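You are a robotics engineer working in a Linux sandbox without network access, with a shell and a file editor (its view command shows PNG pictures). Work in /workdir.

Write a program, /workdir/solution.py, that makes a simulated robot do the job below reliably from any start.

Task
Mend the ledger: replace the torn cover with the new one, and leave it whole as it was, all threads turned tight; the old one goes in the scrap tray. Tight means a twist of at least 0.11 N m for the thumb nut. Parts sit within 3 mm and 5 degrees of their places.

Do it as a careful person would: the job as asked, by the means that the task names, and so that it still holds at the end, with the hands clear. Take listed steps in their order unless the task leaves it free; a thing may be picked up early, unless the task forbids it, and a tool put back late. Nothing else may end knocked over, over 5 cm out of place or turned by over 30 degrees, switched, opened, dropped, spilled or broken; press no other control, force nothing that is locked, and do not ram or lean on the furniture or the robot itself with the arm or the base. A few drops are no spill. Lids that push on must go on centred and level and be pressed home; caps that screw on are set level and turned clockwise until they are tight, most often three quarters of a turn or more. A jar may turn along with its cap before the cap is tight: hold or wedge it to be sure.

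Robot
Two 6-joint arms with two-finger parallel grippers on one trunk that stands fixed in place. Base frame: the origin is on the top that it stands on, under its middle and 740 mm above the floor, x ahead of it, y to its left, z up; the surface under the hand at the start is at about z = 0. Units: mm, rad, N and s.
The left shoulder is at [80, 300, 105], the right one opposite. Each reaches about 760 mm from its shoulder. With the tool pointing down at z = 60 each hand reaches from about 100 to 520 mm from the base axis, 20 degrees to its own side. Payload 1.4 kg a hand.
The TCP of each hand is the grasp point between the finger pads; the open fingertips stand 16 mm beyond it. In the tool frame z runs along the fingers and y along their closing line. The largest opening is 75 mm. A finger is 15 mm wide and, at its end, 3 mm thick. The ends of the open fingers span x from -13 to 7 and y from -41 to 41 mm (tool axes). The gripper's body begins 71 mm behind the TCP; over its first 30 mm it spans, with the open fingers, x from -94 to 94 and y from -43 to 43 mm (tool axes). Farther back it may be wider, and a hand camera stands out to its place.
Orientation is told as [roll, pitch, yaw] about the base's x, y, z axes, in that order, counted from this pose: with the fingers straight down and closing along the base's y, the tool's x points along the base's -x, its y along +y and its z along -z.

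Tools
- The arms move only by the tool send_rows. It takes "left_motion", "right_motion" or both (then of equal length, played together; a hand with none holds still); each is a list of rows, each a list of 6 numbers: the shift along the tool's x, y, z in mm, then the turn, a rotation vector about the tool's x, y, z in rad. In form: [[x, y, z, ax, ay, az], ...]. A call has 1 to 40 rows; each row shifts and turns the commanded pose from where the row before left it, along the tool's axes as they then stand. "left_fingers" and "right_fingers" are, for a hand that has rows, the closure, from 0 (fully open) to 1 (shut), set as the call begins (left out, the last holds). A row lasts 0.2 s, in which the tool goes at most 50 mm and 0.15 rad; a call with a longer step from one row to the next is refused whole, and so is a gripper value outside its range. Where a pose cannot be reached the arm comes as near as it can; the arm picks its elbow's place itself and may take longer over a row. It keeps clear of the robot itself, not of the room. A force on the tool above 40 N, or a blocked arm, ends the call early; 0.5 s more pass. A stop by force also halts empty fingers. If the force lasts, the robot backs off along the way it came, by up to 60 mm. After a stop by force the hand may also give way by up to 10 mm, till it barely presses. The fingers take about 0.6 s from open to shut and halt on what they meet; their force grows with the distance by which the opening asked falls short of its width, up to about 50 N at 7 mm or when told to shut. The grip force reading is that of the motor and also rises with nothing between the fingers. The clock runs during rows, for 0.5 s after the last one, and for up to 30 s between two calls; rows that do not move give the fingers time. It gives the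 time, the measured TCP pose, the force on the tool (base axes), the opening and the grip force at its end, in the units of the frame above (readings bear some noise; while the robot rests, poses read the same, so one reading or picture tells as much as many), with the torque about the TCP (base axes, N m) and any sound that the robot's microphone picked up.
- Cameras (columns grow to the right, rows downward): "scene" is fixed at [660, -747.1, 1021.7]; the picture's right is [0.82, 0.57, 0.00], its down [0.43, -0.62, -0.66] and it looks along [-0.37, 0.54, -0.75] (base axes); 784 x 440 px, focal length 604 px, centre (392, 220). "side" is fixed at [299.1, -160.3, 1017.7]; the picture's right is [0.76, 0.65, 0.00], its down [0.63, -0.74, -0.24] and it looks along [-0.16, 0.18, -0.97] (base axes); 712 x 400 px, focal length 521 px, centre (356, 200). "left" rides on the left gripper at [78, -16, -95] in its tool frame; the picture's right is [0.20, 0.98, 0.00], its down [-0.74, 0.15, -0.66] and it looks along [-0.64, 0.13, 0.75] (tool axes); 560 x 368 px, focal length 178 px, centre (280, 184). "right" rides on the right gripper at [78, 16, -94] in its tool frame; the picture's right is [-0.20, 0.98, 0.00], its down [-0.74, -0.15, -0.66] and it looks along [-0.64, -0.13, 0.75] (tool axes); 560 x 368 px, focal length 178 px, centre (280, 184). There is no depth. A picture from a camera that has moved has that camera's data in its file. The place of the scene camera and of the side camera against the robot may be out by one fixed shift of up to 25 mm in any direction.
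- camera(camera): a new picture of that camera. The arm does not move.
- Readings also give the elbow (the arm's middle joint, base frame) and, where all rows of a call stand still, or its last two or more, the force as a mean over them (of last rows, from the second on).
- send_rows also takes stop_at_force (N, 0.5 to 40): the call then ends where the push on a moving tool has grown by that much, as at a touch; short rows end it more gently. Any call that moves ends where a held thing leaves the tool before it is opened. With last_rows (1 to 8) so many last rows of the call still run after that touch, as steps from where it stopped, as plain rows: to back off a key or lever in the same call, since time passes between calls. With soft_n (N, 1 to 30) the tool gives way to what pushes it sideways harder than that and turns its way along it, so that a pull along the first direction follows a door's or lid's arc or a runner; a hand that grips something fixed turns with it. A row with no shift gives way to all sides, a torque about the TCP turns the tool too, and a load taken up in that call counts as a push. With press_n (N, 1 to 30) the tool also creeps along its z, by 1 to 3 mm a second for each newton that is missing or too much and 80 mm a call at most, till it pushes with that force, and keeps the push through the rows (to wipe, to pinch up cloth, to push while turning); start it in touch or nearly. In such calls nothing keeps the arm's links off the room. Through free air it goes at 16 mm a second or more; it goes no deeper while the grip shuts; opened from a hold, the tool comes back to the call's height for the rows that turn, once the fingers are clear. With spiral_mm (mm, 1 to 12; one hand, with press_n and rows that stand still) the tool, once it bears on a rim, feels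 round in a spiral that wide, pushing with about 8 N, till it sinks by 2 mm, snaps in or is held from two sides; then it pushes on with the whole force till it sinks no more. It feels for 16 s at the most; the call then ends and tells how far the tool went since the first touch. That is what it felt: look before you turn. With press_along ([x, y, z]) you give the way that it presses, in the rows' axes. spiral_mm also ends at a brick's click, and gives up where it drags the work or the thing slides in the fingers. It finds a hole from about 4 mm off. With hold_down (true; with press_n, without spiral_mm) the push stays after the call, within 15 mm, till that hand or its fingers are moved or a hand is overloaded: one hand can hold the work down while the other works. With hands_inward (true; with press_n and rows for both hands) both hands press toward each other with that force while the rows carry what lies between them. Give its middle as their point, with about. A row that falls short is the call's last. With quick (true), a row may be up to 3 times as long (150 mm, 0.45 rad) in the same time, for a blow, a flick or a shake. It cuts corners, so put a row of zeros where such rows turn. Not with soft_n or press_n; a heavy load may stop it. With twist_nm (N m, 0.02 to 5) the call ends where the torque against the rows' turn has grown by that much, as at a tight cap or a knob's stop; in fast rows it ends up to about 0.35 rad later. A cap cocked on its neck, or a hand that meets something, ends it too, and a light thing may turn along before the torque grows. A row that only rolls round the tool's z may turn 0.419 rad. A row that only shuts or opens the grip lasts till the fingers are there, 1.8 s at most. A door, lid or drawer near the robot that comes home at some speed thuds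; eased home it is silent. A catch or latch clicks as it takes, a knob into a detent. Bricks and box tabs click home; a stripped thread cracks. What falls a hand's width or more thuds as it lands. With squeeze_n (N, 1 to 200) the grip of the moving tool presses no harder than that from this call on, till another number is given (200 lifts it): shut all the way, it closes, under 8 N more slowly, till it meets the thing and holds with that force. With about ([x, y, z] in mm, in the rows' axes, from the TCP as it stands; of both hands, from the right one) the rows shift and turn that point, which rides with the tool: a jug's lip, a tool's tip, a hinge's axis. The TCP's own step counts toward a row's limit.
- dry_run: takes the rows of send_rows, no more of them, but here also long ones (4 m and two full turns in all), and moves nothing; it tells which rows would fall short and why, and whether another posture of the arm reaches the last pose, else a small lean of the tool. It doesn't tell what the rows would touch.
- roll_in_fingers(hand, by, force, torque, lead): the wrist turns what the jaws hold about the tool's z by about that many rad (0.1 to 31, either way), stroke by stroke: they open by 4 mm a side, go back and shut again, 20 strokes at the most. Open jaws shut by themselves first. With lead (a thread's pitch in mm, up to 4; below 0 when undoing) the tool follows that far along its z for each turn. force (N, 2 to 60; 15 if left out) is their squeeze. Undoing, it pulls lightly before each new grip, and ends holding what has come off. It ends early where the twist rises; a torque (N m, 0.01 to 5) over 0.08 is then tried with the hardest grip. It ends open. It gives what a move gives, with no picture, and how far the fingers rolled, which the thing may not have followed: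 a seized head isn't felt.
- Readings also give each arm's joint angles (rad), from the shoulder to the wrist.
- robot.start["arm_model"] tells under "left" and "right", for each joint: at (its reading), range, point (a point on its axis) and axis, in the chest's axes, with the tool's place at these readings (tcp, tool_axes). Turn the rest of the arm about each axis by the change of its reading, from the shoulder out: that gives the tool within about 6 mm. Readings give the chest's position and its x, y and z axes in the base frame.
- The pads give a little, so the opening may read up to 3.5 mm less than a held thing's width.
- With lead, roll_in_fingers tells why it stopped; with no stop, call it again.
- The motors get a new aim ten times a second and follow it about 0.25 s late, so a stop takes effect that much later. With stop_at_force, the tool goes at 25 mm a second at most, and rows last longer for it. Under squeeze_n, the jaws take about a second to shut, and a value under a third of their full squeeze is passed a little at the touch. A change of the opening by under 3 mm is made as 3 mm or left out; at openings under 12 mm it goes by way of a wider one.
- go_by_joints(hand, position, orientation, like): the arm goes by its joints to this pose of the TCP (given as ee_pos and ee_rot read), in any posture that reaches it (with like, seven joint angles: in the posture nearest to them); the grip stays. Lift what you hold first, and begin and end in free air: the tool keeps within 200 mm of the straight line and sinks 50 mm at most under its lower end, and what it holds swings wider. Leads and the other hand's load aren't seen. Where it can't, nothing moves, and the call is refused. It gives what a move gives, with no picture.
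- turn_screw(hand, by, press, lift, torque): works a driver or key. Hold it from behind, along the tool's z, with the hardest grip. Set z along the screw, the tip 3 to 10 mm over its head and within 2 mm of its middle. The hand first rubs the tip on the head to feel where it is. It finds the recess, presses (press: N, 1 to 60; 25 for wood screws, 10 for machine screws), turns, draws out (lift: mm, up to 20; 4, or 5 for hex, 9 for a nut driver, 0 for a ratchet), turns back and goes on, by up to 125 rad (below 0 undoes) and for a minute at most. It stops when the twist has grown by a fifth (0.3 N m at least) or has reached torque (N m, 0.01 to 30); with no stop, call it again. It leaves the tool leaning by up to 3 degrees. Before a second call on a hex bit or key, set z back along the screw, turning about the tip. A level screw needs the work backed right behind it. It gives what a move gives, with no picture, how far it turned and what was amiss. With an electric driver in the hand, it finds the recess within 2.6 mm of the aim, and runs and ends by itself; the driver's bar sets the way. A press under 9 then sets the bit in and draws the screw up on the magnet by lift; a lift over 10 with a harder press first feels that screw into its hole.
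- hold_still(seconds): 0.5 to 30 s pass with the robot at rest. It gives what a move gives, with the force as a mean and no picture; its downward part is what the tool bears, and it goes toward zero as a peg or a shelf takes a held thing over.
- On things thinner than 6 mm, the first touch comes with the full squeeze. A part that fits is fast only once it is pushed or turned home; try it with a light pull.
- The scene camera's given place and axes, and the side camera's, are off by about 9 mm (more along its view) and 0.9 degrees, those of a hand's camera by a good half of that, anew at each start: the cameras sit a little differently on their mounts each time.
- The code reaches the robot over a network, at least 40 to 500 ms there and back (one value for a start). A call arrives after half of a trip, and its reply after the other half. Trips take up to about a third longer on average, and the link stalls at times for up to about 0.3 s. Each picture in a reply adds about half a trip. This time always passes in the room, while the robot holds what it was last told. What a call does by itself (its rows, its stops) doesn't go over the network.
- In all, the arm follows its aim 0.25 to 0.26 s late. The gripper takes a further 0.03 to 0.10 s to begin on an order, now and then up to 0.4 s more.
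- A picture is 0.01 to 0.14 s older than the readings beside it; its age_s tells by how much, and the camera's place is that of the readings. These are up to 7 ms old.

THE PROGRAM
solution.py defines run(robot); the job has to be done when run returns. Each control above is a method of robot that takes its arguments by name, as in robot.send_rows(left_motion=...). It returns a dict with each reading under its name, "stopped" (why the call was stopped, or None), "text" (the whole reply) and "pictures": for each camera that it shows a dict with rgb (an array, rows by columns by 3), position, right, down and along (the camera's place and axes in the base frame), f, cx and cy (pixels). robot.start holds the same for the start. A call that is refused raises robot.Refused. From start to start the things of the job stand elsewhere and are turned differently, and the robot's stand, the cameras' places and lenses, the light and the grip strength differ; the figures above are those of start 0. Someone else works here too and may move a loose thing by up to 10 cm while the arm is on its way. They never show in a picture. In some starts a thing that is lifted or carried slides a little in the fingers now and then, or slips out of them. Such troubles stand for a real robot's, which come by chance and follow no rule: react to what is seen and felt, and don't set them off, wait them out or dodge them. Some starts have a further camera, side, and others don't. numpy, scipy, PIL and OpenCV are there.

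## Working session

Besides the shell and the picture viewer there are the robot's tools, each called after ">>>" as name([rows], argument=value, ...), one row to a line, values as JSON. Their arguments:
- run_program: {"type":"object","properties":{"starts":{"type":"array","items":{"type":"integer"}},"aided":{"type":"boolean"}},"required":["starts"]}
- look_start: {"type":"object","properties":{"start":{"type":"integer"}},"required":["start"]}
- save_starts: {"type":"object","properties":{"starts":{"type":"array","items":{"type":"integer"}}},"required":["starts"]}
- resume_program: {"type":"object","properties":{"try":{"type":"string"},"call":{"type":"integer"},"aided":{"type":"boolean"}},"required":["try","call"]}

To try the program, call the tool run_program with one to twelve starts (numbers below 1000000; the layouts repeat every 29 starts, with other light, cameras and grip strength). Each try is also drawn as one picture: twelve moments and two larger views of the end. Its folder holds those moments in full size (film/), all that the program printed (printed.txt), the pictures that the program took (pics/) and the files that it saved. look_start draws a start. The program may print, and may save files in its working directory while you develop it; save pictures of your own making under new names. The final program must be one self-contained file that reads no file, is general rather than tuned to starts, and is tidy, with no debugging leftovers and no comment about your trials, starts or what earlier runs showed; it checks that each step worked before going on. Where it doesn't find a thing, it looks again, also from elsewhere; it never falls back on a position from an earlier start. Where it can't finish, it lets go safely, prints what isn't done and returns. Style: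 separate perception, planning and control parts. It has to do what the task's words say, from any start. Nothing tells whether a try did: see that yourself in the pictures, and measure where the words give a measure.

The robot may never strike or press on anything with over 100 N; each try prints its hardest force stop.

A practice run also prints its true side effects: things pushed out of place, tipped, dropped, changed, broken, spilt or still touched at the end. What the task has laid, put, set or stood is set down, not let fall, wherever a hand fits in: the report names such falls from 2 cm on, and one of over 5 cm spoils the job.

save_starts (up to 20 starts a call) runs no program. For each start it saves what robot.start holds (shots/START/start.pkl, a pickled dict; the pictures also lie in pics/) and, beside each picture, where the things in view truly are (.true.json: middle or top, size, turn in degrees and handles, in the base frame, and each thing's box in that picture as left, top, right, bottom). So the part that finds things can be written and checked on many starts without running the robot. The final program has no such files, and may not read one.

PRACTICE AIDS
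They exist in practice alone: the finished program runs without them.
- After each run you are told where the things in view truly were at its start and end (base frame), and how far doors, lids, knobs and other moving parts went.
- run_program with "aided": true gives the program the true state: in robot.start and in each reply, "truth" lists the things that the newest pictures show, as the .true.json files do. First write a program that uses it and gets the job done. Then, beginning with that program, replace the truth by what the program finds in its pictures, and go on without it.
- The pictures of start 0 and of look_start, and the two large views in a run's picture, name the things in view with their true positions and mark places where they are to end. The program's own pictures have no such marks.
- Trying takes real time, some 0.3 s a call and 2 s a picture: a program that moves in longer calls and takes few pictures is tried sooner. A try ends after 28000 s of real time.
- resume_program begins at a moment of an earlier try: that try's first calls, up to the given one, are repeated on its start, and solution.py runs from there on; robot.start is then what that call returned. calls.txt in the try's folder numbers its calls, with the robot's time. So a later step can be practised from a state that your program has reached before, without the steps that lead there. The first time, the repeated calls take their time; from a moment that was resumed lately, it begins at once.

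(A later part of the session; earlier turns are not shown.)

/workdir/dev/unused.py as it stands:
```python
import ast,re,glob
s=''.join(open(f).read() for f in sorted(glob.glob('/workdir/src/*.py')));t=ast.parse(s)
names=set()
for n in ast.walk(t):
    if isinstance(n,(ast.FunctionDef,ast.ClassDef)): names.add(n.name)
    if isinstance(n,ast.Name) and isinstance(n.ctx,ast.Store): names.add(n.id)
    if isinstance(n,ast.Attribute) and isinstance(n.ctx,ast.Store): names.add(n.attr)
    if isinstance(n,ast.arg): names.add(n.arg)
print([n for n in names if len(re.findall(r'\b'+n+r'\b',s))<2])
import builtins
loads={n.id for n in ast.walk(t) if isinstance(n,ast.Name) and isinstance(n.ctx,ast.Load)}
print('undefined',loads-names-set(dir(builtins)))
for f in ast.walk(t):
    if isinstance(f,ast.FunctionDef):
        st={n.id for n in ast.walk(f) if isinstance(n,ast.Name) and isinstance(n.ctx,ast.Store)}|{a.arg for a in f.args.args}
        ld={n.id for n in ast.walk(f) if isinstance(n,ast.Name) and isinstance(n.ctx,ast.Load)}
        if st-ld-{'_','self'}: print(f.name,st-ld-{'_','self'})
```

```bash
cd /workdir && wc -l src/*.py && cat dev/mk.sh && dev/mk.sh && wc -l solution.py && awk 'length>110' src/*.py && python dev/unused.py; ls runs | tail -20
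```

```text
   100 src/a_geometry.py
    87 src/b_kinematics.py
   261 src/c_things.py
   228 src/d_edges.py
   133 src/e_search.py
   130 src/f_calibration.py
   263 src/g_world.py
   417 src/h_planning.py
   316 src/i_control.py
   540 src/j_task.py
  2475 total
#!/bin/bash
cd /workdir; cat src/*.py "$@" > solution.py; python3 -m py_compile solution.py
2475 solution.py
['__getitem__']
undefined {'trouble', 'cached_property', 'refusal', 'copy', 'partial', 'np', 'cv2', 'dataclass', 'Rotation', 'itertools', 'Counter', 'linprog', 'ndimage'}
046_start162
046_start163
046_start164
046_start165
046_start166
046_start167
046_start168
047_start159
048_start169
048_start170
048_start171
048_start172
048_start173
048_start174
048_start175
048_start176
048_start177
048_start178
048_start179
048_start180
```

```bash
cd /workdir && cat src/j_task.py
```

```text
# =====================================================================================
# The job
# =====================================================================================

class Hands:
    """The two arms with their cameras: going somewhere, finding a thing, carrying it."""

    def __init__(self, robot):
        self.robot = robot
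        chains = {side: Chain(robot.start, side) for side in ("left", "right")}
        self.calibration = Calibration(robot.start, chains)
        self.world = World(self.calibration)
        self.arms = {side: Arm(robot, side, self.world) for side in chains}
        self.reaches = [arm.reach for arm in self.arms.values()]
        self.is_surveyed = False
        self.practised = set()

    def survey(self):
        """Maps the table, finds the big things, and learns from them where the hands truly are."""
        world, views = self.world, []
        for side in self.arms:
            fingers = fit_outline(fingers_outline(side), Picture(self.robot.start["pictures"][side]),
                                  inverse(self.calibration.mount(side)), (4.5, 2.7, 4.5) + (0.005,) * 3)
            if fingers.share > 0.6:
                self.calibration.add(side, None, fingers)
        for arm in self.arms.values():
            for pose in survey_poses(arm.reach):
                self.travel(arm, pose)
                views.append(arm.view())
                for cover in world.covers:
                    world.sight(views[-1], cover)
            self.park(arm)
        for view in views:
            world.note_table(view)
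            if view.side == "left" or world.tray.pose is None:
                world.sight(view, world.tray)
        for thing in (world.torn, world.new, world.tray):
            if thing.pose is None:
                self.find(thing)
        for side in self.arms:      # a landmark that both have seen makes the two arms agree
            if not self.calibration.has_seen(side, world.torn.landmark):
                self.inspect(world.torn, world.torn.pose[:3, 3], [side], views=2)
        self.is_surveyed = True

    def use(self, side):
        """The arm of this side, once the other one is out of its way."""
        for arm in self.arms.values():
            if arm.side != side:
                self.park(arm)
        return self.arms[side]

    def park(self, arm):
        if not arm.is_parked:
            self.travel(arm, arm.reach.home)
            arm.is_parked = True

    def rise(self, arm):
        """Lifts the hand straight up; at the end of its reach, it then draws in to get higher."""
        for drawn_in, enough in ((0, HOVER - 6), (15, HOVER - 25), (30, HOVER - 25)):
            pose = shift(*-drawn_in * heading(arm.reach.bearing(arm.pose[:3, 3]))) @ arm.pose
            angles = highest_over(arm.reach, pose, HOVER, min(0, arm.reach.ease_of(arm.angles) - 0.02))
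            if pose[2, 3] < enough and angles is not None:
                arm.glide([self.calibration.tool(arm.side, angles)], stride=10)

    def travel(self, arm, goal, opening=None):
        self.rise(arm)
        if arm.was_stopped and arm.pose[2, 3] > 65:
            arm.reset_command()
        poses = route(arm.reach, arm.angles, goal, self.world.terrain(), max(arm.opening, opening or 0))
        if poses is None:
            raise Trouble(f"the {arm.side} hand has no clear way to {goal[:3, 3].round()}")
        arm.trim = np.zeros(6)
        arm.glide(poses, stride=35, opening=opening)

    def look(self, arm, thing):
        view = arm.view()
        is_seen = self.world.sight(view, thing)
        self.world.note_table(view)
        return is_seen

    def inspect(self, thing, point, sides=None, views=1):
        """Goes to look at a place till the thing has been seen so many times."""
        seen = 0
        nearest = min(self.reaches, key=lambda reach: reach.range_to(point))
        for side in sides or [nearest.side]:
            arm = self.use(side)
            for tries, pose in enumerate(viewing_poses(arm.reach, point, self.world.terrain())):
                try:
                    self.travel(arm, pose)
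                except Trouble:
                    continue
                seen += self.look(arm, thing)
                if seen >= views or tries - seen >= 1:
                    break
        return seen > 0

    def find(self, thing):
        """Looks where the thing was, then where the fixed cameras show its colour, then everywhere."""
        if thing.pose is not None and self.inspect(thing, thing.pose[:3, 3]):
            return
        for arm in self.arms.values():
            self.park(arm)
        for camera in self.robot.start["pictures"].keys() & {"scene", "side"}:
            picture = Picture(self.robot.camera(camera=camera)["pictures"][camera])
            for place in rough_places(picture, thing, thing.level, count=3):
                if self.world.terrain().is_open(place[:3, 3]) and self.inspect(thing, place[:3, 3]):
                    return
        for side in self.arms:
            arm = self.use(side)
            for pose in survey_poses(arm.reach):
                self.travel(arm, pose)
                if self.look(arm, thing):
                    self.inspect(thing, thing.pose[:3, 3])
                    return
        raise Trouble(f"the {thing.name} is nowhere to be seen")

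    def practise(self, side, cover):
        """Before an arm first touches anything, it looks at a cover from several sides."""
        if side not in self.practised:
            if not self.inspect(cover, apply(cover.pose, (30, 0, 0)), [side], views=5):
                self.find(cover)
            self.practised.add(side)

    def close_in(self, arm, thing, grip_for, opening):
        """Brings the open fingers round a thing, looking on the way whether it is still there."""
        def check(leeway):
            aim, view = grip_for(), arm.view()
            is_there = self.world.sight(view, thing) or self.world.is_hidden(view, thing)
            if not is_there or distance(aim, grip_for()) > leeway:
                raise Trouble(f"the {thing.name} is not where it was")
            return distance(aim, grip_for())

        self.travel(arm, hover_over(arm.reach, grip_for()), opening)
        if arm.pose[2, 3] > grip_for()[2, 3] + 34:
            arm.glide([shift(z=26) @ grip_for()], stride=12)
        if check(25) > 3:
            arm.glide([shift(z=22) @ grip_for()], stride=10)
        arm.glide([shift(z=7) @ grip_for()], stride=6)
        if not thing.is_on_side:        # the hand's shadow now hides a lying nut's bright band
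            check(4)
        arm.settle(shift(z=3.5) @ grip_for(), 1.0, 4)
        arm.follow([grip_for()], stride=2, rest=1)
        if arm.pose[2, 3] > grip_for()[2, 3] + 2:
            arm.feel(shift(z=-2) @ grip_for(), 4)

    def pick(self, arm, thing, grip_for, opening, squeeze):
        self.close_in(arm, thing, grip_for, opening)
        if not arm.shut(squeeze):
            raise Trouble(f"the fingers did not close on the {thing.name}")
        if thing in self.world.nuts and not thing.is_on_side:
            thing.pose = flat_pose(*thing.pose[:3, 3], tool_yaw(arm.pose))
        hold = inverse(arm.pose) @ thing.pose
        if thing in self.world.nuts:
            hold[1, 3] = 0
        elif not thing.astray:
            thing.refuge = thing.pose @ shift(-26 if thing.on_ledger else 0)
        arm.take(thing, hold)

    def carry(self, arm, goal):
        """Lifts the held thing and takes it low over the table to above the goal."""
        def path():
            for least_ease in (Reach.STRICT, Reach.LENIENT, 2 * Reach.LENIENT):
                poses = carry_path(arm.reach, arm.held, arm.hold, start, goal, terrain, least_ease)
                if poses is not None:
                    return poses
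            raise Trouble(f"there is no way to carry the {arm.held.name}")

        start, terrain = arm.pose @ arm.hold, self.world.terrain()
        start = flattened(start, start[2, 3])
        arm.trim = np.zeros(6)
        arm.glide([shift(z=3) @ path()[0]], stride=4)
        arm.check_hold()
        poses = path()
        arm.settle(poses[0], 2.5, 2)
        arm.glide(poses, stride=20)
        return arm.check_hold()

    def approach(self, arm, target, place_for):
        """Carries the held thing to a place by its target, and finds the target anew from there."""
        for _ in range(3):
            before = target.pose
            if not self.world.sight(self.carry(arm, place_for()), target, arm.held not in self.world.nuts):
                break
            if distance(before, target.pose) < 20:
                return
        raise Trouble(f"the {target.name} is not where it was")

    def set_down(self, arm, goal, opening):
        """Lowers the held thing till it bears on what is at the goal's height, and leaves it there."""
        tool = goal @ inverse(arm.hold)
        if arm.pose[2, 3] > tool[2, 3] + 16 and arm.feel(shift(z=8) @ tool, 9, stride=5):
            raise Trouble(f"something is in the way of the {arm.held.name}")
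        arm.settle(shift(z=6) @ tool, 2.0, 3)
        for _ in range(2):
            arm.feel(shift(z=-5) @ tool, 4)
            if arm.pose[2, 3] < tool[2, 3] + 2:
                break
        thing = arm.let_go()
        thing.level = goal[2, 3]
        thing.pose = flattened(thing.pose, thing.level)
        arm.open(opening)
        self.rise(arm)
        if not self.look(arm, thing):
            thing.astray = True
            raise Trouble(f"the {thing.name} does not lie as it was put")

    def put_aside(self, arm, taker=None):
        """Puts a held cover back, or a held nut where the taker's hand can get it or roll it over."""
        def suits(pose):
            if thing.is_upright:
                return next(nut_grips((taker or arm).reach, pose, terrain, 0.12), None) is not None
            return any(plan_tipping(reach, pose, thing.is_on_side, terrain, 5) for reach in self.reaches)

        world, thing, terrain = self.world, arm.held, self.world.terrain()
        goal = thing.refuge
        if thing in world.nuts:
            goal = nut_rest(arm.reach, thing, arm.hold, arm.pose @ arm.hold, terrain,
                            world.new.pose[:2, 3], suits)
        if goal is None:
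            raise Trouble(f"there is no room for the {thing.name}")
        self.carry(arm, goal)
        self.set_down(arm, goal, 42)

    def clear_hands(self):
        """Leaves both hands empty, open and lifted; what one holds is first set down."""
        for arm in self.arms.values():
            if arm.held is not None:
                try:
                    self.put_aside(arm)
                except Trouble as trouble:
                    print(trouble)
            if arm.held is not None:
                arm.feel(shift(z=-(arm.pose @ arm.hold)[2, 3] - 4) @ arm.pose, 6)
                arm.let_go(astray=True)
            if not arm.is_parked:
                arm.open(max(42, arm.opening))
                self.rise(arm)
        for thing in self.world.placed():
            if thing.astray:
                self.world.note_fall(thing)


class Job(Hands):
    """Mending the ledger. Each step starts from what is known now, so it can be tried again."""

    def __init__(self, robot):
        super().__init__(robot)
        self.tight, self.crossed = set(), set()     # posts
        self.false_starts = Counter()
        self.is_checked = False

    def turner_at(self, post):
        sweep = plan_sweep(self.reaches, self.world.cover, post, self.world.terrain())
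        if sweep is None:
            raise Trouble("no hand has room to turn the nut")
        if sweep.side not in self.practised:
            self.practise(sweep.side, self.world.cover)
            return self.turner_at(post)
        return NutTurner(self.use(sweep.side), post, sweep)

    def reach_round_nut(self, post):
        """Puts the open fingers round the nut on this post."""
        turner = self.turner_at(post)
        self.close_in(turner.arm, self.world.cover, lambda: turner.grip(turner.sweep.view), NUT_OPENING)
        turner.arm.trim = np.zeros(6)
        if turner.look() is None and not turner.arm.shut(turner.SQUEEZE):
            nut = self.world.nuts[post]
            nut.pose, nut.astray = shift(*self.world.post_place(post)), True
            self.world.note_nut(post, None)
            raise Trouble("the nut is not on its post")
        return turner

    def take_nut_off(self, post):
        turner = self.reach_round_nut(post)
        turner.undo()
        self.crossed.discard(post)
        self.put_aside(turner.arm)

    def pick_nut(self, nut, arms):
        """Picks a loose nut up with the first of these arms that can; gives that arm."""
        terrain = self.world.terrain(nut)
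        grounds, eases = (terrain, terrain.tight()), (0.05, Reach.LENIENT)
        for ground, least_ease, arm in itertools.product(grounds, eases, arms):
            grips = nut_grips(arm.reach, nut.pose, ground, least_ease, nut.is_on_side)
            for grip in sorted(grips, key=lambda grip: -min(finger_room(grip, terrain), 8)):
                if can_get_to(arm.reach, grip, self.world.terrain()):
                    self.practise(arm.side, self.world.new)
                    if ground is not terrain:
                        self.inspect(nut, nut.pose[:3, 3], [arm.side])
                    self.pick(self.use(arm.side), nut, lambda: down_pose(
                        nut.pose[:3, 3] + (0, 0, NUT_GRIP), tool_yaw(grip)), NUT_OPENING, 30)
                    return arm
        raise Trouble("no hand can take the thumb nut")

    def recover_nut(self, post):
        """Takes a nut that has fallen to a good place on the table, and turns it the right way up."""
        world, nut = self.world, self.world.nuts[post]
        if nut.is_upright and np.linalg.norm(nut.pose[:2, 3] - world.post_place(post)[:2]) < 6:
            nut.pose, nut.astray = None, False
            return world.note_nut(post, NUT_FREE)
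        for arm in [] if nut.astray else self.arms.values():
            tipping = plan_tipping(arm.reach, nut.pose, nut.is_on_side, world.terrain(nut).tight(), 2)
            if tipping is not None:
                self.practise(arm.side, world.new)
                return self.tip_nut(self.use(arm.side), nut, *tipping)
        self.put_aside(self.pick_nut(nut, self.arms.values()))

    def tip_nut(self, arm, nut, yaw, first_pitch, last_pitch):
        """Turns a nut in the fingers' tips till it falls onto its side, or from there onto its hole."""
        def grip(height, pitch):
            return pitched_grip(nut.pose[:3, 3] + (0, 0, height), yaw, pitch)

        way = yaw if last_pitch > first_pitch else yaw + np.pi
        middle = NUT_RADIUS if nut.is_on_side else NUT_HEIGHT / 2
        self.close_in(arm, nut, lambda: grip(middle, first_pitch), NUT_OPENING)
        if nut.is_on_side and heading(way) @ nut.pose[:3, 0] < 0:
            raise Trouble("the thumb nut has its hole on the other side")
        nut.astray = True
        if not arm.shut(20):
            raise Trouble("the fingers did not close on the thumb nut")
        arm.glide([grip(20, pitch) for pitch in np.linspace(first_pitch, last_pitch, 10)], stride=5)
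        arm.settle(grip(NUT_RADIUS + 3.5, last_pitch), 1.2, 4)
        arm.feel(grip(NUT_RADIUS - 1, last_pitch), 3)
        arm.open(30)
        arm.trim = np.zeros(6)
        arm.glide([grip(45, pitch) for pitch in np.linspace(last_pitch, 0, 6)], stride=8, opening=NUT_OPENING)
        nut.pose, nut.astray = flat_pose(*nut.pose[:3, 3], way) @ shift(5), False
        dress_nut(nut, not nut.is_on_side)
        self.rise(arm)
        if not self.look(arm, nut):
            nut.astray = True
            raise Trouble("the thumb nut did not fall as it should")

    def slide_cover(self, cover):
        """Presses the fingertips on a cover whose bar no hand can take, and slides it into the open."""
        move = plan_slide(self.reaches, cover, self.world.terrain(cover))
        if move is None:
            raise Trouble(f"no hand can bring the {cover.name} to its place")
        self.practise(move.side, cover)
        arm = self.use(move.side)
        self.close_in(arm, cover, lambda: cover.pose @ move.grip, BAR_OPENING)
        start, cover.landmark = cover.pose, None
        length = distance(start, move.goal)
        way = (move.goal - start)[:3, 3] / length
        for lead in np.arange(0, 1.6 * length + 25, 10):    # the soft joints leave the tool far behind
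            depth = min(5 + lead / 15, 9)
            arm.follow([shift(*lead * way - (0, 0, depth)) @ start @ move.grip], stride=3, rest=2)
            self.world.sight(arm.view(), cover, loaded=True)
            if (cover.pose - start)[:3, 3] @ way > length - 4:
                break
        arm.glide([down_pose(arm.pose[:3, 3] + (0, 0, 25), tool_yaw(arm.pose))], stride=5)
        self.rise(arm)
        if not self.look(arm, cover) or distance(cover.pose, start) < 8:
            raise Trouble(f"the {cover.name} did not slide as it should")

    def bring_cover(self, cover, goals):
        """Picks the cover up with a hand that can take it to one of the goals; gives that arm and move.

        If need be, it is first slid out of a corner, or set down within this hand's reach.
        """
        for _ in range(6):
            plan = partial(plan_cover_move, self.reaches, cover, goals, self.world.terrain(cover))
            move = plan(Reach.STRICT) or plan(-Reach.STRICT)
            if move is None:
                self.slide_cover(cover)
                continue
            if move.side not in self.practised:
                self.practise(move.side, cover)
                continue
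            arm = self.use(move.side)
            self.pick(arm, cover, lambda: cover.pose @ move.grip, BAR_OPENING, 45)
            dress_cover(cover)
            if move.is_last:
                return arm, move
            self.carry(arm, move.goal)
            self.set_down(arm, move.goal, 40)
        raise Trouble(f"the {cover.name} gets no nearer to its place")

    def scrap_torn_cover(self):
        world = self.world

        def goals():
            return [world.tray.pose @ flat_pose(0, 0, TRAY_FLOOR, turn) @ shift(x=-4) for turn in (0, np.pi)]

        def goal():
            return min(goals(), key=lambda goal: abs(wrap(yaw_of(goal) - yaw_of(move.goal))))

        self.find(world.tray)
        arm, move = self.bring_cover(world.torn, goals())
        self.approach(arm, world.tray, lambda: peek_pose(arm.held, goal(), move.grip, world.terrain()))
        arm.glide([flattened(goal(), TRAY_HEIGHT + CLEARANCE) @ inverse(arm.hold)], stride=12)
        self.set_down(arm, goal(), 36)
        if not world.is_scrapped():
            raise Trouble("the torn cover does not lie in the tray")

    def fit_new_cover(self):
        world, cover = self.world, self.world.new

        def goal():
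            return flattened(world.ledger.pose, PAGES_HEIGHT)

        self.find(world.ledger)
        arm, move = self.bring_cover(cover, [goal()])
        for _ in range(3):
            self.approach(arm, world.ledger, lambda: peek_pose(arm.held, goal(), move.grip, world.terrain()))
            if self.seat_cover(arm):
                break
        else:
            raise Trouble("the new cover does not go onto the posts")
        arm.let_go().pose = goal()
        world.note_on_ledger(cover)
        arm.open(40)
        self.rise(arm)
        if not (self.look(arm, cover) or self.inspect(cover, cover.pose[:3, 3], [arm.side])):
            dress_cover(cover)
            cover.astray = True
            raise Trouble("the new cover does not lie flat on the pages")

    def seat_cover(self, arm):
        """Lowers the held cover and rubs it home over the posts; tells whether it got there."""
        def tool_at(z, x=0.0, y=0.0, turn=0.0):
            return (flattened(self.world.ledger.pose, z) @ flat_pose(BAR_MIDDLE + x, y, 0, turn)
                    @ shift(-BAR_MIDDLE) @ inverse(hold))

        hold = arm.hold
        arm.glide([tool_at(POST_HEIGHT + 10), tool_at(POST_HEIGHT + 6)], stride=8)
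        arm.check_hold()
        hold, centre = arm.hold, np.zeros(3)
        arm.settle(tool_at(POST_HEIGHT + 3), 0.5, 8)
        arm.follow([tool_at(POST_HEIGHT - 10)], stride=1.5, rest=1)
        for count in range(12):
            cover = inverse(self.world.ledger.pose) @ arm.pose @ arm.hold
            holes = apply(cover, POSTS)
            if holes[:, 2].max() > POST_HEIGHT - 2.5:
                if count >= 5:
                    break
                centre -= 0.7 * np.r_[(holes - POSTS).mean(0)[:2], yaw_of(cover)]
            is_home = holes[:, 2].max() < PAGES_HEIGHT + 2.5
            strokes = centre + rubbing_strokes(count) * (0.4 if is_home else 1.0)
            arm.follow([tool_at(holes[:, 2].mean() - 11, *stroke) for stroke in strokes], stride=2.8, rest=1)
            if is_home:
                return True
            arm.check_hold()
        return False

    def put_nut_on(self, post):
        world, turner = self.world, self.turner_at(post)
        arm, yaw = turner.arm, turner.sweep.view
        arms = sorted(self.arms.values(), key=lambda other: other is not arm)
        picker = self.pick_nut(world.nuts[post], arms)
        if picker is not arm:
            return self.put_aside(picker, taker=arm)
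        self.approach(arm, world.new, lambda: flat_pose(*world.post_place(post)[:2], POST_HEIGHT + 16, yaw))
        if not turner.start_thread(self.false_starts[post]):
            self.false_starts[post] += 1
            raise Trouble("the nut does not take on its thread")
        self.tighten_nut(post, turner)

    def tighten_nut(self, post, turner=None):
        turner = turner or self.reach_round_nut(post)
        is_seated = turner.tighten()
        (self.tight if is_seated else self.crossed).add(post)
        self.rise(turner.arm)
        if not is_seated:
            raise Trouble("the nut has jammed above its seat")

    def check_work(self):
        for thing in (self.world.tray, self.world.torn, self.world.new):
            self.find(thing)
        self.is_checked = self.world.is_scrapped()

    def next_step(self):
        """The step that is due, its arguments and the things that it relies on; None at the end."""
        world = self.world
        if not self.is_surveyed:
            return self.survey, (), []
        for post, nut in enumerate(world.nuts):
            if nut.astray or not nut.is_upright:
                return self.recover_nut, (post,), [nut]
        for post, height in enumerate(world.nut_heights):
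            if height is not None and (world.torn.on_ledger or post in self.crossed):
                return self.take_nut_off, (post,), [world.cover]
        if not world.is_scrapped():
            return self.scrap_torn_cover, (), [world.torn]
        if not world.new.on_ledger:
            return self.fit_new_cover, (), [world.new]
        for post, height in enumerate(world.nut_heights):
            if height is None:
                return self.put_nut_on, (post,), [world.new, world.nuts[post]]
            if post not in self.tight:
                return self.tighten_nut, (post,), [world.new]
        return None if self.is_checked else (self.check_work, (), [])

    def left_undone(self):
        world = self.world
        parts = (("the torn cover is not in the scrap tray", world.is_scrapped()),
                 ("the new cover is not on the ledger", world.new.on_ledger),
                 ("the thumb nuts are not both tight on the new cover", len(self.tight) == len(POSTS)))
        return [part for part, is_done in parts if not is_done]

    def mend(self):
        """Does step after step. After a trouble it clears the hands and finds the things anew."""
        attempts, is_in_doubt = Counter(), False
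        while max(attempts.values(), default=0) < 9:
            name = "clear_hands"
            try:
                if is_in_doubt:
                    self.clear_hands()
                if self.next_step() is None:
                    break
                step, arguments, things = self.next_step()
                name = step.__name__, arguments
                if is_in_doubt:
                    for thing in things:
                        self.find(thing)
                    is_in_doubt = False
                    continue
                step(*arguments)
            except Exception as trouble:
                print(trouble if isinstance(trouble, Trouble) else repr(trouble))
                is_in_doubt = True
            attempts[name] += 1

    def finish(self):
        try:
            self.clear_hands()
            for arm in self.arms.values():
                self.park(arm)
        except Trouble as trouble:
            print(trouble)
        undone = self.left_undone()
        print("Not done: " + "; ".join(undone) if undone else "The ledger is mended.")


def run(robot):
    job = Job(robot)
    job.mend()
    job.finish()
```

>>> run_program(starts=[181,182,183,184,185,186,187,188,189,190,191,192], aided=false)

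```text
start 181: the program ran to its end; ended at 1029 s after 372 calls; force stops 0; side effects: none; picture: runs/049_start181/film.png
truly, at the start (base frame, mm): post-bound ledger middle [352.0, 44.0, 23.0], turned 110.0 degrees; new cover middle [297.0, -221.0, 6.0], turned -124.0 degrees; thumb nut middle [394.0, 133.0, 46.0], turned 110.0 degrees; thumb nut middle [262.0, 86.0, 46.0], turned 110.0 degrees; torn cover middle [352.0, 44.0, 33.0], turned 110.0 degrees; scrap top [305.0, 295.0, 4.0], turned 90.0 degrees; scrap tray middle [305.0, 295.0, 14.0], turned 90.0 degrees; pocket volume middle [305.0, -434.0, 62.0], turned 90.0 degrees; pocket volume middle [305.0, -488.0, 62.0], turned 90.0 degrees; sorting stand middle [305.0, -515.0, 19.0], turned 90.0 degrees; pocket volume middle [305.0, -542.0, 62.0], turned -90.0 degrees; pocket volume middle [305.0, -596.0, 62.0], turned 90.0 degrees
truly, at the end (base frame, mm): post-bound ledger middle [353.0, 42.0, 23.0], turned 111.0 degrees; new cover middle [353.0, 42.0, 33.0], turned 111.0 degrees; thumb nut middle [394.0, 132.0, 46.0], turned -100.0 degrees; thumb nut middle [263.0, 82.0, 46.0], turned -146.0 degrees; torn cover middle [305.0, 291.0, 10.0], turned 90.0 degrees; scrap top [305.0, 295.0, 4.0], turned 90.0 degrees; pocket volume middle [305.0, -434.0, 62.0], turned 90.0 degrees; pocket volume middle [305.0, -488.0, 62.0], turned 90.0 degrees; scrap tray middle [305.0, 295.0, 14.0], turned 90.0 degrees; pocket volume middle [305.0, -542.0, 62.0], turned -90.0 degrees; sorting stand middle [305.0, -515.0, 19.0], turned 90.0 degrees; pocket volume middle [305.0, -596.0, 62.0], turned 90.0 degrees; teak book case middle [285.0, -760.0, 40.0], turned 90.0 degrees
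The ledger is mended.

start 182: the program ran to its end; ended at 1018 s after 350 calls; force stops 0; side effects: none; picture: runs/049_start182/film.png
truly, at the start (base frame, mm): post-bound ledger middle [209.0, -4.0, 23.0], turned 92.0 degrees; new cover middle [278.0, -323.0, 6.0], turned -172.0 degrees; thumb nut middle [277.0, 68.0, 46.0], turned 92.0 degrees; thumb nut middle [137.0, 64.0, 46.0], turned 92.0 degrees; torn cover middle [209.0, -4.0, 33.0], turned 92.0 degrees; scrap top [305.0, 245.0, 4.0], turned 90.0 degrees; scrap tray middle [305.0, 245.0, 14.0], turned 90.0 degrees; pocket volume middle [305.0, -484.0, 62.0], turned 90.0 degrees; pocket volume middle [305.0, -538.0, 62.0], turned 90.0 degrees; sorting stand middle [305.0, -565.0, 19.0], turned 90.0 degrees; pocket volume middle [305.0, -592.0, 62.0], turned -90.0 degrees; pocket volume middle [305.0, -646.0, 62.0], turned 90.0 degrees
truly, at the end (base frame, mm): post-bound ledger middle [208.0, 2.0, 23.0], turned 91.0 degrees; new cover middle [208.0, 2.0, 33.0], turned 91.0 degrees; thumb nut middle [276.0, 73.0, 46.0], turned -162.0 degrees; thumb nut middle [136.0, 70.0, 46.0], turned -141.0 degrees; torn cover middle [304.0, 241.0, 10.0], turned 90.0 degrees; scrap top [305.0, 245.0, 4.0], turned 90.0 degrees; pocket volume middle [305.0, -484.0, 62.0], turned 90.0 degrees; scrap tray middle [305.0, 245.0, 14.0], turned 90.0 degrees; pocket volume middle [305.0, -538.0, 62.0], turned 90.0 degrees; pocket volume middle [305.0, -592.0, 62.0], turned -90.0 degrees; sorting stand middle [305.0, -565.0, 19.0], turned 90.0 degrees; pocket volume middle [305.0, -646.0, 62.0], turned 90.0 degrees
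The ledger is mended.

start 183: the program ran to its end; ended at 1128 s after 366 calls; force stops 0; side effects: none; picture: runs/049_start183/film.png
truly, at the start (base frame, mm): post-bound ledger middle [298.0, -12.0, 23.0], turned 75.0 degrees; new cover middle [273.0, -309.0, 6.0], turned 45.0 degrees; thumb nut middle [384.0, 38.0, 46.0], turned 75.0 degrees; thumb nut middle [249.0, 74.0, 46.0], turned 75.0 degrees; torn cover middle [298.0, -12.0, 33.0], turned 75.0 degrees; scrap top [255.0, 245.0, 4.0], turned 90.0 degrees; scrap tray middle [255.0, 245.0, 14.0], turned 90.0 degrees; pocket volume middle [255.0, -484.0, 62.0], turned 90.0 degrees; pocket volume middle [255.0, -538.0, 62.0], turned 90.0 degrees; sorting stand middle [255.0, -565.0, 19.0], turned 90.0 degrees; pocket volume middle [255.0, -592.0, 62.0], turned -90.0 degrees; pocket volume middle [255.0, -646.0, 62.0], turned 90.0 degrees
truly, at the end (base frame, mm): post-bound ledger middle [291.0, -6.0, 23.0], turned 77.0 degrees; new cover middle [291.0, -6.0, 33.0], turned 77.0 degrees; thumb nut middle [375.0, 46.0, 46.0], turned -161.0 degrees; thumb nut middle [239.0, 78.0, 46.0], turned 139.0 degrees; torn cover middle [255.0, 241.0, 10.0], turned 90.0 degrees; scrap top [255.0, 245.0, 4.0], turned 90.0 degrees; pocket volume middle [255.0, -484.0, 62.0], turned 90.0 degrees; scrap tray middle [255.0, 245.0, 14.0], turned 90.0 degrees; pocket volume middle [255.0, -538.0, 62.0], turned 90.0 degrees; pocket volume middle [255.0, -592.0, 62.0], turned -90.0 degrees; sorting stand middle [255.0, -565.0, 19.0], turned 90.0 degrees; pocket volume middle [255.0, -646.0, 62.0], turned 90.0 degrees
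The ledger is mended.

start 184: the program ran to its end; ended at 1216 s after 440 calls; force stops 0; side effects: none; picture: runs/049_start184/film.png
truly, at the start (base frame, mm): post-bound ledger middle [190.0, 75.0, 23.0], turned 86.0 degrees; new cover middle [244.0, -195.0, 6.0], turned 97.0 degrees; thumb nut middle [265.0, 139.0, 46.0], turned 86.0 degrees; thumb nut middle [125.0, 150.0, 46.0], turned 86.0 degrees; torn cover middle [190.0, 75.0, 33.0], turned 86.0 degrees; scrap top [255.0, 345.0, 4.0], turned 90.0 degrees; pocket volume middle [255.0, -384.0, 62.0], turned 90.0 degrees; scrap tray middle [255.0, 345.0, 14.0], turned 90.0 degrees; pocket volume middle [255.0, -438.0, 62.0], turned 90.0 degrees; sorting stand middle [255.0, -465.0, 19.0], turned 90.0 degrees; pocket volume middle [255.0, -492.0, 62.0], turned -90.0 degrees; pocket volume middle [255.0, -546.0, 62.0], turned 90.0 degrees
truly, at the end (base frame, mm): post-bound ledger middle [191.0, 73.0, 23.0], turned 85.0 degrees; new cover middle [191.0, 73.0, 33.0], turned 85.0 degrees; thumb nut middle [267.0, 137.0, 46.0], turned -154.0 degrees; thumb nut middle [127.0, 149.0, 46.0], turned -165.0 degrees; torn cover middle [254.0, 341.0, 10.0], turned 90.0 degrees; scrap top [255.0, 345.0, 4.0], turned 90.0 degrees; pocket volume middle [255.0, -384.0, 62.0], turned 90.0 degrees; pocket volume middle [255.0, -438.0, 62.0], turned 90.0 degrees; scrap tray middle [255.0, 345.0, 14.0], turned 90.0 degrees; pocket volume middle [255.0, -492.0, 62.0], turned -90.0 degrees; sorting stand middle [255.0, -465.0, 19.0], turned 90.0 degrees; pocket volume middle [255.0, -546.0, 62.0], turned 90.0 degrees; teak book case middle [235.0, -710.0, 40.0], turned 90.0 degrees
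the nut does not take on its thread
The ledger is mended.

start 185: the program ran to its end; ended at 1130 s after 408 calls; force stops 0; side effects: none; picture: runs/049_start185/film.png
truly, at the start (base frame, mm): post-bound ledger middle [230.0, 51.0, 23.0], turned 112.0 degrees; new cover middle [279.0, -271.0, 6.0], turned 173.0 degrees; thumb nut middle [270.0, 141.0, 46.0], turned 112.0 degrees; thumb nut middle [140.0, 90.0, 46.0], turned 112.0 degrees; torn cover middle [230.0, 51.0, 33.0], turned 112.0 degrees; scrap top [305.0, 295.0, 4.0], turned 90.0 degrees; scrap tray middle [305.0, 295.0, 14.0], turned 90.0 degrees; pocket volume middle [305.0, -434.0, 62.0], turned 90.0 degrees; pocket volume middle [305.0, -488.0, 62.0], turned 90.0 degrees; sorting stand middle [305.0, -515.0, 19.0], turned 90.0 degrees; pocket volume middle [305.0, -542.0, 62.0], turned -90.0 degrees; pocket volume middle [305.0, -596.0, 62.0], turned 90.0 degrees
truly, at the end (base frame, mm): post-bound ledger middle [231.0, 59.0, 23.0], turned 110.0 degrees; new cover middle [231.0, 59.0, 33.0], turned 110.0 degrees; thumb nut middle [274.0, 148.0, 46.0], turned -139.0 degrees; thumb nut middle [142.0, 100.0, 46.0], turned -137.0 degrees; torn cover middle [303.0, 290.0, 10.0], turned 90.0 degrees; scrap top [305.0, 295.0, 4.0], turned 90.0 degrees; pocket volume middle [305.0, -434.0, 62.0], turned 90.0 degrees; pocket volume middle [305.0, -488.0, 62.0], turned 90.0 degrees; scrap tray middle [305.0, 295.0, 14.0], turned 90.0 degrees; pocket volume middle [305.0, -542.0, 62.0], turned -90.0 degrees; sorting stand middle [305.0, -515.0, 19.0], turned 90.0 degrees; pocket volume middle [305.0, -596.0, 62.0], turned 90.0 degrees; teak book case middle [285.0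, -760.0, 40.0], turned 90.0 degrees
the new cover is not where it was
The ledger is mended.

start 186: the program ran to its end; ended at 1013 s after 351 calls; force stops 0; side effects: none; picture: runs/049_start186/film.png
truly, at the start (base frame, mm): post-bound ledger middle [257.0, 14.0, 23.0], turned 56.0 degrees; new cover middle [282.0, -265.0, 6.0], turned 74.0 degrees; thumb nut middle [354.0, 32.0, 46.0], turned 56.0 degrees; thumb nut middle [238.0, 110.0, 46.0], turned 56.0 degrees; torn cover middle [257.0, 14.0, 33.0], turned 56.0 degrees; scrap top [305.0, 295.0, 4.0], turned 90.0 degrees; scrap tray middle [305.0, 295.0, 14.0], turned 90.0 degrees; pocket volume middle [305.0, -434.0, 62.0], turned 90.0 degrees; pocket volume middle [305.0, -488.0, 62.0], turned 90.0 degrees; sorting stand middle [305.0, -515.0, 19.0], turned 90.0 degrees; pocket volume middle [305.0, -542.0, 62.0], turned -90.0 degrees; pocket volume middle [305.0, -596.0, 62.0], turned 90.0 degrees
truly, at the end (base frame, mm): post-bound ledger middle [254.0, 13.0, 23.0], turned 57.0 degrees; new cover middle [254.0, 13.0, 33.0], turned 57.0 degrees; thumb nut middle [350.0, 33.0, 46.0], turned -30.0 degrees; thumb nut middle [233.0, 110.0, 46.0], turned 171.0 degrees; torn cover middle [305.0, 291.0, 10.0], turned 90.0 degrees; scrap top [305.0, 295.0, 4.0], turned 90.0 degrees; pocket volume middle [305.0, -434.0, 62.0], turned 90.0 degrees; pocket volume middle [305.0, -488.0, 62.0], turned 90.0 degrees; scrap tray middle [305.0, 295.0, 14.0], turned 90.0 degrees; pocket volume middle [305.0, -542.0, 62.0], turned -90.0 degrees; sorting stand middle [305.0, -515.0, 19.0], turned 90.0 degrees; pocket volume middle [305.0, -596.0, 62.0], turned 90.0 degrees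; teak book case middle [285.0, -760.0, 40.0], turned 90.0 degrees
The ledger is mended.

start 187: the program ran to its end; ended at 1224 s after 388 calls; force stops 0; side effects: none; picture: runs/049_start187/film.png
truly, at the start (base frame, mm): post-bound ledger middle [261.0, -31.0, 23.0], turned 79.0 degrees; new cover middle [270.0, -308.0, 6.0], turned 108.0 degrees; thumb nut middle [343.0, 24.0, 46.0], turned 79.0 degrees; thumb nut middle [206.0, 50.0, 46.0], turned 79.0 degrees; torn cover middle [261.0, -31.0, 33.0], turned 79.0 degrees; scrap top [255.0, 245.0, 4.0], turned 90.0 degrees; scrap tray middle [255.0, 245.0, 14.0], turned 90.0 degrees; pocket volume middle [255.0, -484.0, 62.0], turned 90.0 degrees; pocket volume middle [255.0, -538.0, 62.0], turned 90.0 degrees; sorting stand middle [255.0, -565.0, 19.0], turned 90.0 degrees; pocket volume middle [255.0, -592.0, 62.0], turned -90.0 degrees; pocket volume middle [255.0, -646.0, 62.0], turned 90.0 degrees
truly, at the end (base frame, mm): post-bound ledger middle [261.0, -31.0, 23.0], turned 80.0 degrees; new cover middle [261.0, -32.0, 33.0], turned 80.0 degrees; thumb nut middle [342.0, 24.0, 46.0], turned -153.0 degrees; thumb nut middle [204.0, 49.0, 46.0], turned 130.0 degrees; torn cover middle [254.0, 242.0, 10.0], turned 90.0 degrees; scrap top [255.0, 245.0, 4.0], turned 90.0 degrees; pocket volume middle [255.0, -484.0, 62.0], turned 90.0 degrees; scrap tray middle [255.0, 245.0, 14.0], turned 90.0 degrees; pocket volume middle [255.0, -538.0, 62.0], turned 90.0 degrees; pocket volume middle [255.0, -592.0, 62.0], turned -90.0 degrees; sorting stand middle [255.0, -565.0, 19.0], turned 90.0 degrees; pocket volume middle [255.0, -646.0, 62.0], turned 90.0 degrees
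The ledger is mended.

start 188: the program ran to its end; ended at 1065 s after 372 calls; force stops 0; side effects: none; picture: runs/049_start188/film.png
truly, at the start (base frame, mm): post-bound ledger middle [206.0, 76.0, 23.0], turned 89.0 degrees; new cover middle [328.0, -194.0, 6.0], turned 30.0 degrees; thumb nut middle [278.0, 144.0, 46.0], turned 89.0 degrees; thumb nut middle [138.0, 147.0, 46.0], turned 89.0 degrees; torn cover middle [206.0, 76.0, 33.0], turned 89.0 degrees; scrap top [305.0, 295.0, 4.0], turned 90.0 degrees; scrap tray middle [305.0, 295.0, 14.0], turned 90.0 degrees; pocket volume middle [305.0, -434.0, 62.0], turned 90.0 degrees; pocket volume middle [305.0, -488.0, 62.0], turned 90.0 degrees; sorting stand middle [305.0, -515.0, 19.0], turned 90.0 degrees; pocket volume middle [305.0, -542.0, 62.0], turned -90.0 degrees; pocket volume middle [305.0, -596.0, 62.0], turned 90.0 degrees
truly, at the end (base frame, mm): post-bound ledger middle [211.0, 78.0, 23.0], turned 86.0 degrees; new cover middle [211.0, 77.0, 33.0], turned 86.0 degrees; thumb nut middle [286.0, 142.0, 46.0], turned -115.0 degrees; thumb nut middle [146.0, 152.0, 46.0], turned -167.0 degrees; torn cover middle [304.0, 291.0, 10.0], turned 90.0 degrees; scrap top [305.0, 295.0, 4.0], turned 90.0 degrees; pocket volume middle [305.0, -434.0, 62.0], turned 90.0 degrees; scrap tray middle [305.0, 295.0, 14.0], turned 90.0 degrees; pocket volume middle [305.0, -488.0, 62.0], turned 90.0 degrees; pocket volume middle [305.0, -542.0, 62.0], turned -90.0 degrees; sorting stand middle [305.0, -515.0, 19.0], turned 90.0 degrees; pocket volume middle [305.0, -596.0, 62.0], turned 90.0 degrees; teak book case middle [285.0, -760.0, 40.0], turned 90.0 degrees
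the thumb nut is not where it was
The ledger is mended.

start 189: the program ran to its end; ended at 90 s after 60 calls; force stops 0; side effects: none; picture: runs/049_start189/film.png
truly, at the start (base frame, mm): post-bound ledger middle [344.0, 53.0, 23.0], turned 105.0 degrees; new cover middle [274.0, -251.0, 6.0], turned 87.0 degrees; thumb nut middle [393.0, 138.0, 46.0], turned 105.0 degrees; thumb nut middle [258.0, 101.0, 46.0], turned 105.0 degrees; torn cover middle [344.0, 53.0, 33.0], turned 105.0 degrees; scrap top [305.0, 295.0, 4.0], turned 90.0 degrees; scrap tray middle [305.0, 295.0, 14.0], turned 90.0 degrees; pocket volume middle [305.0, -434.0, 62.0], turned 90.0 degrees; pocket volume middle [305.0, -488.0, 62.0], turned 90.0 degrees; sorting stand middle [305.0, -515.0, 19.0], turned 90.0 degrees; pocket volume middle [305.0, -542.0, 62.0], turned -90.0 degrees; pocket volume middle [305.0, -596.0, 62.0], turned 90.0 degrees
truly, at the end (base frame, mm): post-bound ledger middle [344.0, 53.0, 23.0], turned 105.0 degrees; new cover middle [274.0, -251.0, 6.0], turned 87.0 degrees; thumb nut middle [393.0, 138.0, 46.0], turned 105.0 degrees; thumb nut middle [258.0, 101.0, 46.0], turned 105.0 degrees; torn cover middle [344.0, 53.0, 33.0], turned 105.0 degrees; scrap top [305.0, 295.0, 4.0], turned 90.0 degrees; scrap tray middle [305.0, 295.0, 14.0], turned 90.0 degrees; pocket volume middle [305.0, -434.0, 62.0], turned 90.0 degrees; pocket volume middle [305.0, -488.0, 62.0], turned 90.0 degrees; sorting stand middle [305.0, -515.0, 19.0], turned 90.0 degrees; pocket volume middle [305.0, -542.0, 62.0], turned -90.0 degrees; pocket volume middle [305.0, -596.0, 62.0], turned 90.0 degrees
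the scrap tray is nowhere to be seen
a move of the right arm was refused: -0.0013333333333331865 is not a number from 0 to 1
a move of the right arm was refused: -0.0013333333333331865 is not a number from 0 to 1
a move of the right arm was refused: -0.0013333333333331865 is not a number from 0 to 1
a move of the right arm was refused: -0.0013333333333331865 is not a number from 0 to 1
a move of the right arm was refused: -0.0013333333333331865 is not a number from 0 to 1
a move of the right arm was refused: -0.0013333333333331865 is not a number from 0 to 1
a move of the right arm was refused: -0.0013333333333331865 is not a number from 0 to 1
a move of the right arm was refused: -0.0013333333333331865 is not a number from 0 to 1
a move of the right arm was refused: -0.0013333333333331865 is not a number from 0 to 1
a move of the right arm was refused: -0.0013333333333331865 is not a number from 0 to 1
Not done: the torn cover is not in the scrap tray; the new cover is not on the ledger; the thumb nuts are not both tight on the new cover

start 190: the program ran to its end; ended at 1025 s after 367 calls; force stops 0; side effects: none; picture: runs/049_start190/film.png
truly, at the start (base frame, mm): post-bound ledger middle [242.0, -7.0, 23.0], turned 114.0 degrees; new cover middle [302.0, -238.0, 6.0], turned 90.0 degrees; thumb nut middle [277.0, 85.0, 46.0], turned 114.0 degrees; thumb nut middle [150.0, 28.0, 46.0], turned 114.0 degrees; torn cover middle [242.0, -7.0, 33.0], turned 114.0 degrees; scrap top [305.0, 295.0, 4.0], turned 90.0 degrees; scrap tray middle [305.0, 295.0, 14.0], turned 90.0 degrees; pocket volume middle [305.0, -434.0, 62.0], turned 90.0 degrees; pocket volume middle [305.0, -488.0, 62.0], turned 90.0 degrees; sorting stand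 middle [305.0, -515.0, 19.0], turned 90.0 degrees; pocket volume middle [305.0, -542.0, 62.0], turned -90.0 degrees; pocket volume middle [305.0, -596.0, 62.0], turned 90.0 degrees
truly, at the end (base frame, mm): post-bound ledger middle [242.0, -7.0, 23.0], turned 115.0 degrees; new cover middle [242.0, -8.0, 33.0], turned 115.0 degrees; thumb nut middle [275.0, 85.0, 46.0], turned -165.0 degrees; thumb nut middle [149.0, 26.0, 46.0], turned -135.0 degrees; torn cover middle [307.0, 290.0, 10.0], turned 91.0 degrees; scrap top [305.0, 295.0, 4.0], turned 90.0 degrees; pocket volume middle [305.0, -434.0, 62.0], turned 90.0 degrees; pocket volume middle [305.0, -488.0, 62.0], turned 90.0 degrees; scrap tray middle [305.0, 295.0, 14.0], turned 90.0 degrees; pocket volume middle [305.0, -542.0, 62.0], turned -90.0 degrees; sorting stand middle [305.0, -515.0, 19.0], turned 90.0 degrees; pocket volume middle [305.0, -596.0, 62.0], turned 90.0 degrees; teak book case middle [285.0, -760.0, 40.0], turned 90.0 degrees
the thumb nut is not where it was
The ledger is mended.

start 191: the program ran to its end; ended at 1226 s after 403 calls; force stops 0; side effects: none; picture: runs/049_start191/film.png
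truly, at the start (base frame, mm): post-bound ledger middle [219.0, -31.0, 23.0], turned 100.0 degrees; new cover middle [312.0, -334.0, 6.0], turned 24.0 degrees; thumb nut middle [276.0, 50.0, 46.0], turned 100.0 degrees; thumb nut middle [138.0, 25.0, 46.0], turned 100.0 degrees; torn cover middle [219.0, -31.0, 33.0], turned 100.0 degrees; scrap top [305.0, 195.0, 4.0], turned 90.0 degrees; scrap tray middle [305.0, 195.0, 14.0], turned 90.0 degrees; pocket volume middle [305.0, -534.0, 62.0], turned 90.0 degrees; pocket volume middle [305.0, -588.0, 62.0], turned 90.0 degrees; sorting stand middle [305.0, -615.0, 19.0], turned 90.0 degrees; pocket volume middle [305.0, -642.0, 62.0], turned -90.0 degrees; pocket volume middle [305.0, -696.0, 62.0], turned 90.0 degrees
truly, at the end (base frame, mm): post-bound ledger middle [221.0, -31.0, 23.0], turned 99.0 degrees; new cover middle [221.0, -31.0, 33.0], turned 99.0 degrees; thumb nut middle [279.0, 49.0, 46.0], turned -116.0 degrees; thumb nut middle [141.0, 27.0, 46.0], turned -149.0 degrees; torn cover middle [303.0, 190.0, 10.0], turned 90.0 degrees; scrap top [305.0, 195.0, 4.0], turned 90.0 degrees; pocket volume middle [305.0, -534.0, 62.0], turned 90.0 degrees; scrap tray middle [305.0, 195.0, 14.0], turned 90.0 degrees; pocket volume middle [305.0, -588.0, 62.0], turned 90.0 degrees; sorting stand middle [305.0, -615.0, 19.0], turned 90.0 degrees; pocket volume middle [305.0, -642.0, 62.0], turned -90.0 degrees; pocket volume middle [305.0, -696.0, 62.0], turned 90.0 degrees
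the new cover is not where it was
the nut does not take on its thread
The ledger is mended.

start 192: the program ran to its end; ended at 1331 s after 454 calls; force stops 0; side effects: none; picture: runs/049_start192/film.png
truly, at the start (base frame, mm): post-bound ledger middle [223.0, 96.0, 23.0], turned 71.0 degrees; new cover middle [224.0, -163.0, 6.0], turned 86.0 degrees; thumb nut middle [312.0, 139.0, 46.0], turned 71.0 degrees; thumb nut middle [179.0, 184.0, 46.0], turned 71.0 degrees; torn cover middle [223.0, 96.0, 33.0], turned 71.0 degrees; scrap top [255.0, 345.0, 4.0], turned 90.0 degrees; pocket volume middle [255.0, -384.0, 62.0], turned 90.0 degrees; scrap tray middle [255.0, 345.0, 14.0], turned 90.0 degrees; pocket volume middle [255.0, -438.0, 62.0], turned 90.0 degrees; sorting stand middle [255.0, -465.0, 19.0], turned 90.0 degrees
truly, at the end (base frame, mm): post-bound ledger middle [217.0, 102.0, 23.0], turned 73.0 degrees; new cover middle [217.0, 102.0, 33.0], turned 74.0 degrees; thumb nut middle [304.0, 149.0, 46.0], turned -171.0 degrees; thumb nut middle [170.0, 189.0, 46.0], turned 128.0 degrees; torn cover middle [254.0, 342.0, 10.0], turned 90.0 degrees; scrap top [255.0, 345.0, 4.0], turned 90.0 degrees; pocket volume middle [255.0, -384.0, 62.0], turned 90.0 degrees; pocket volume middle [255.0, -438.0, 62.0], turned 90.0 degrees; scrap tray middle [255.0, 345.0, 14.0], turned 90.0 degrees; pocket volume middle [255.0, -492.0, 62.0], turned -90.0 degrees; sorting stand middle [255.0, -465.0, 19.0], turned 90.0 degrees; pocket volume middle [255.0, -546.0, 62.0], turned 90.0 degrees; teak book case middle [235.0, -710.0, 40.0], turned 90.0 degrees
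the nut does not take on its thread
The ledger is mended.
```

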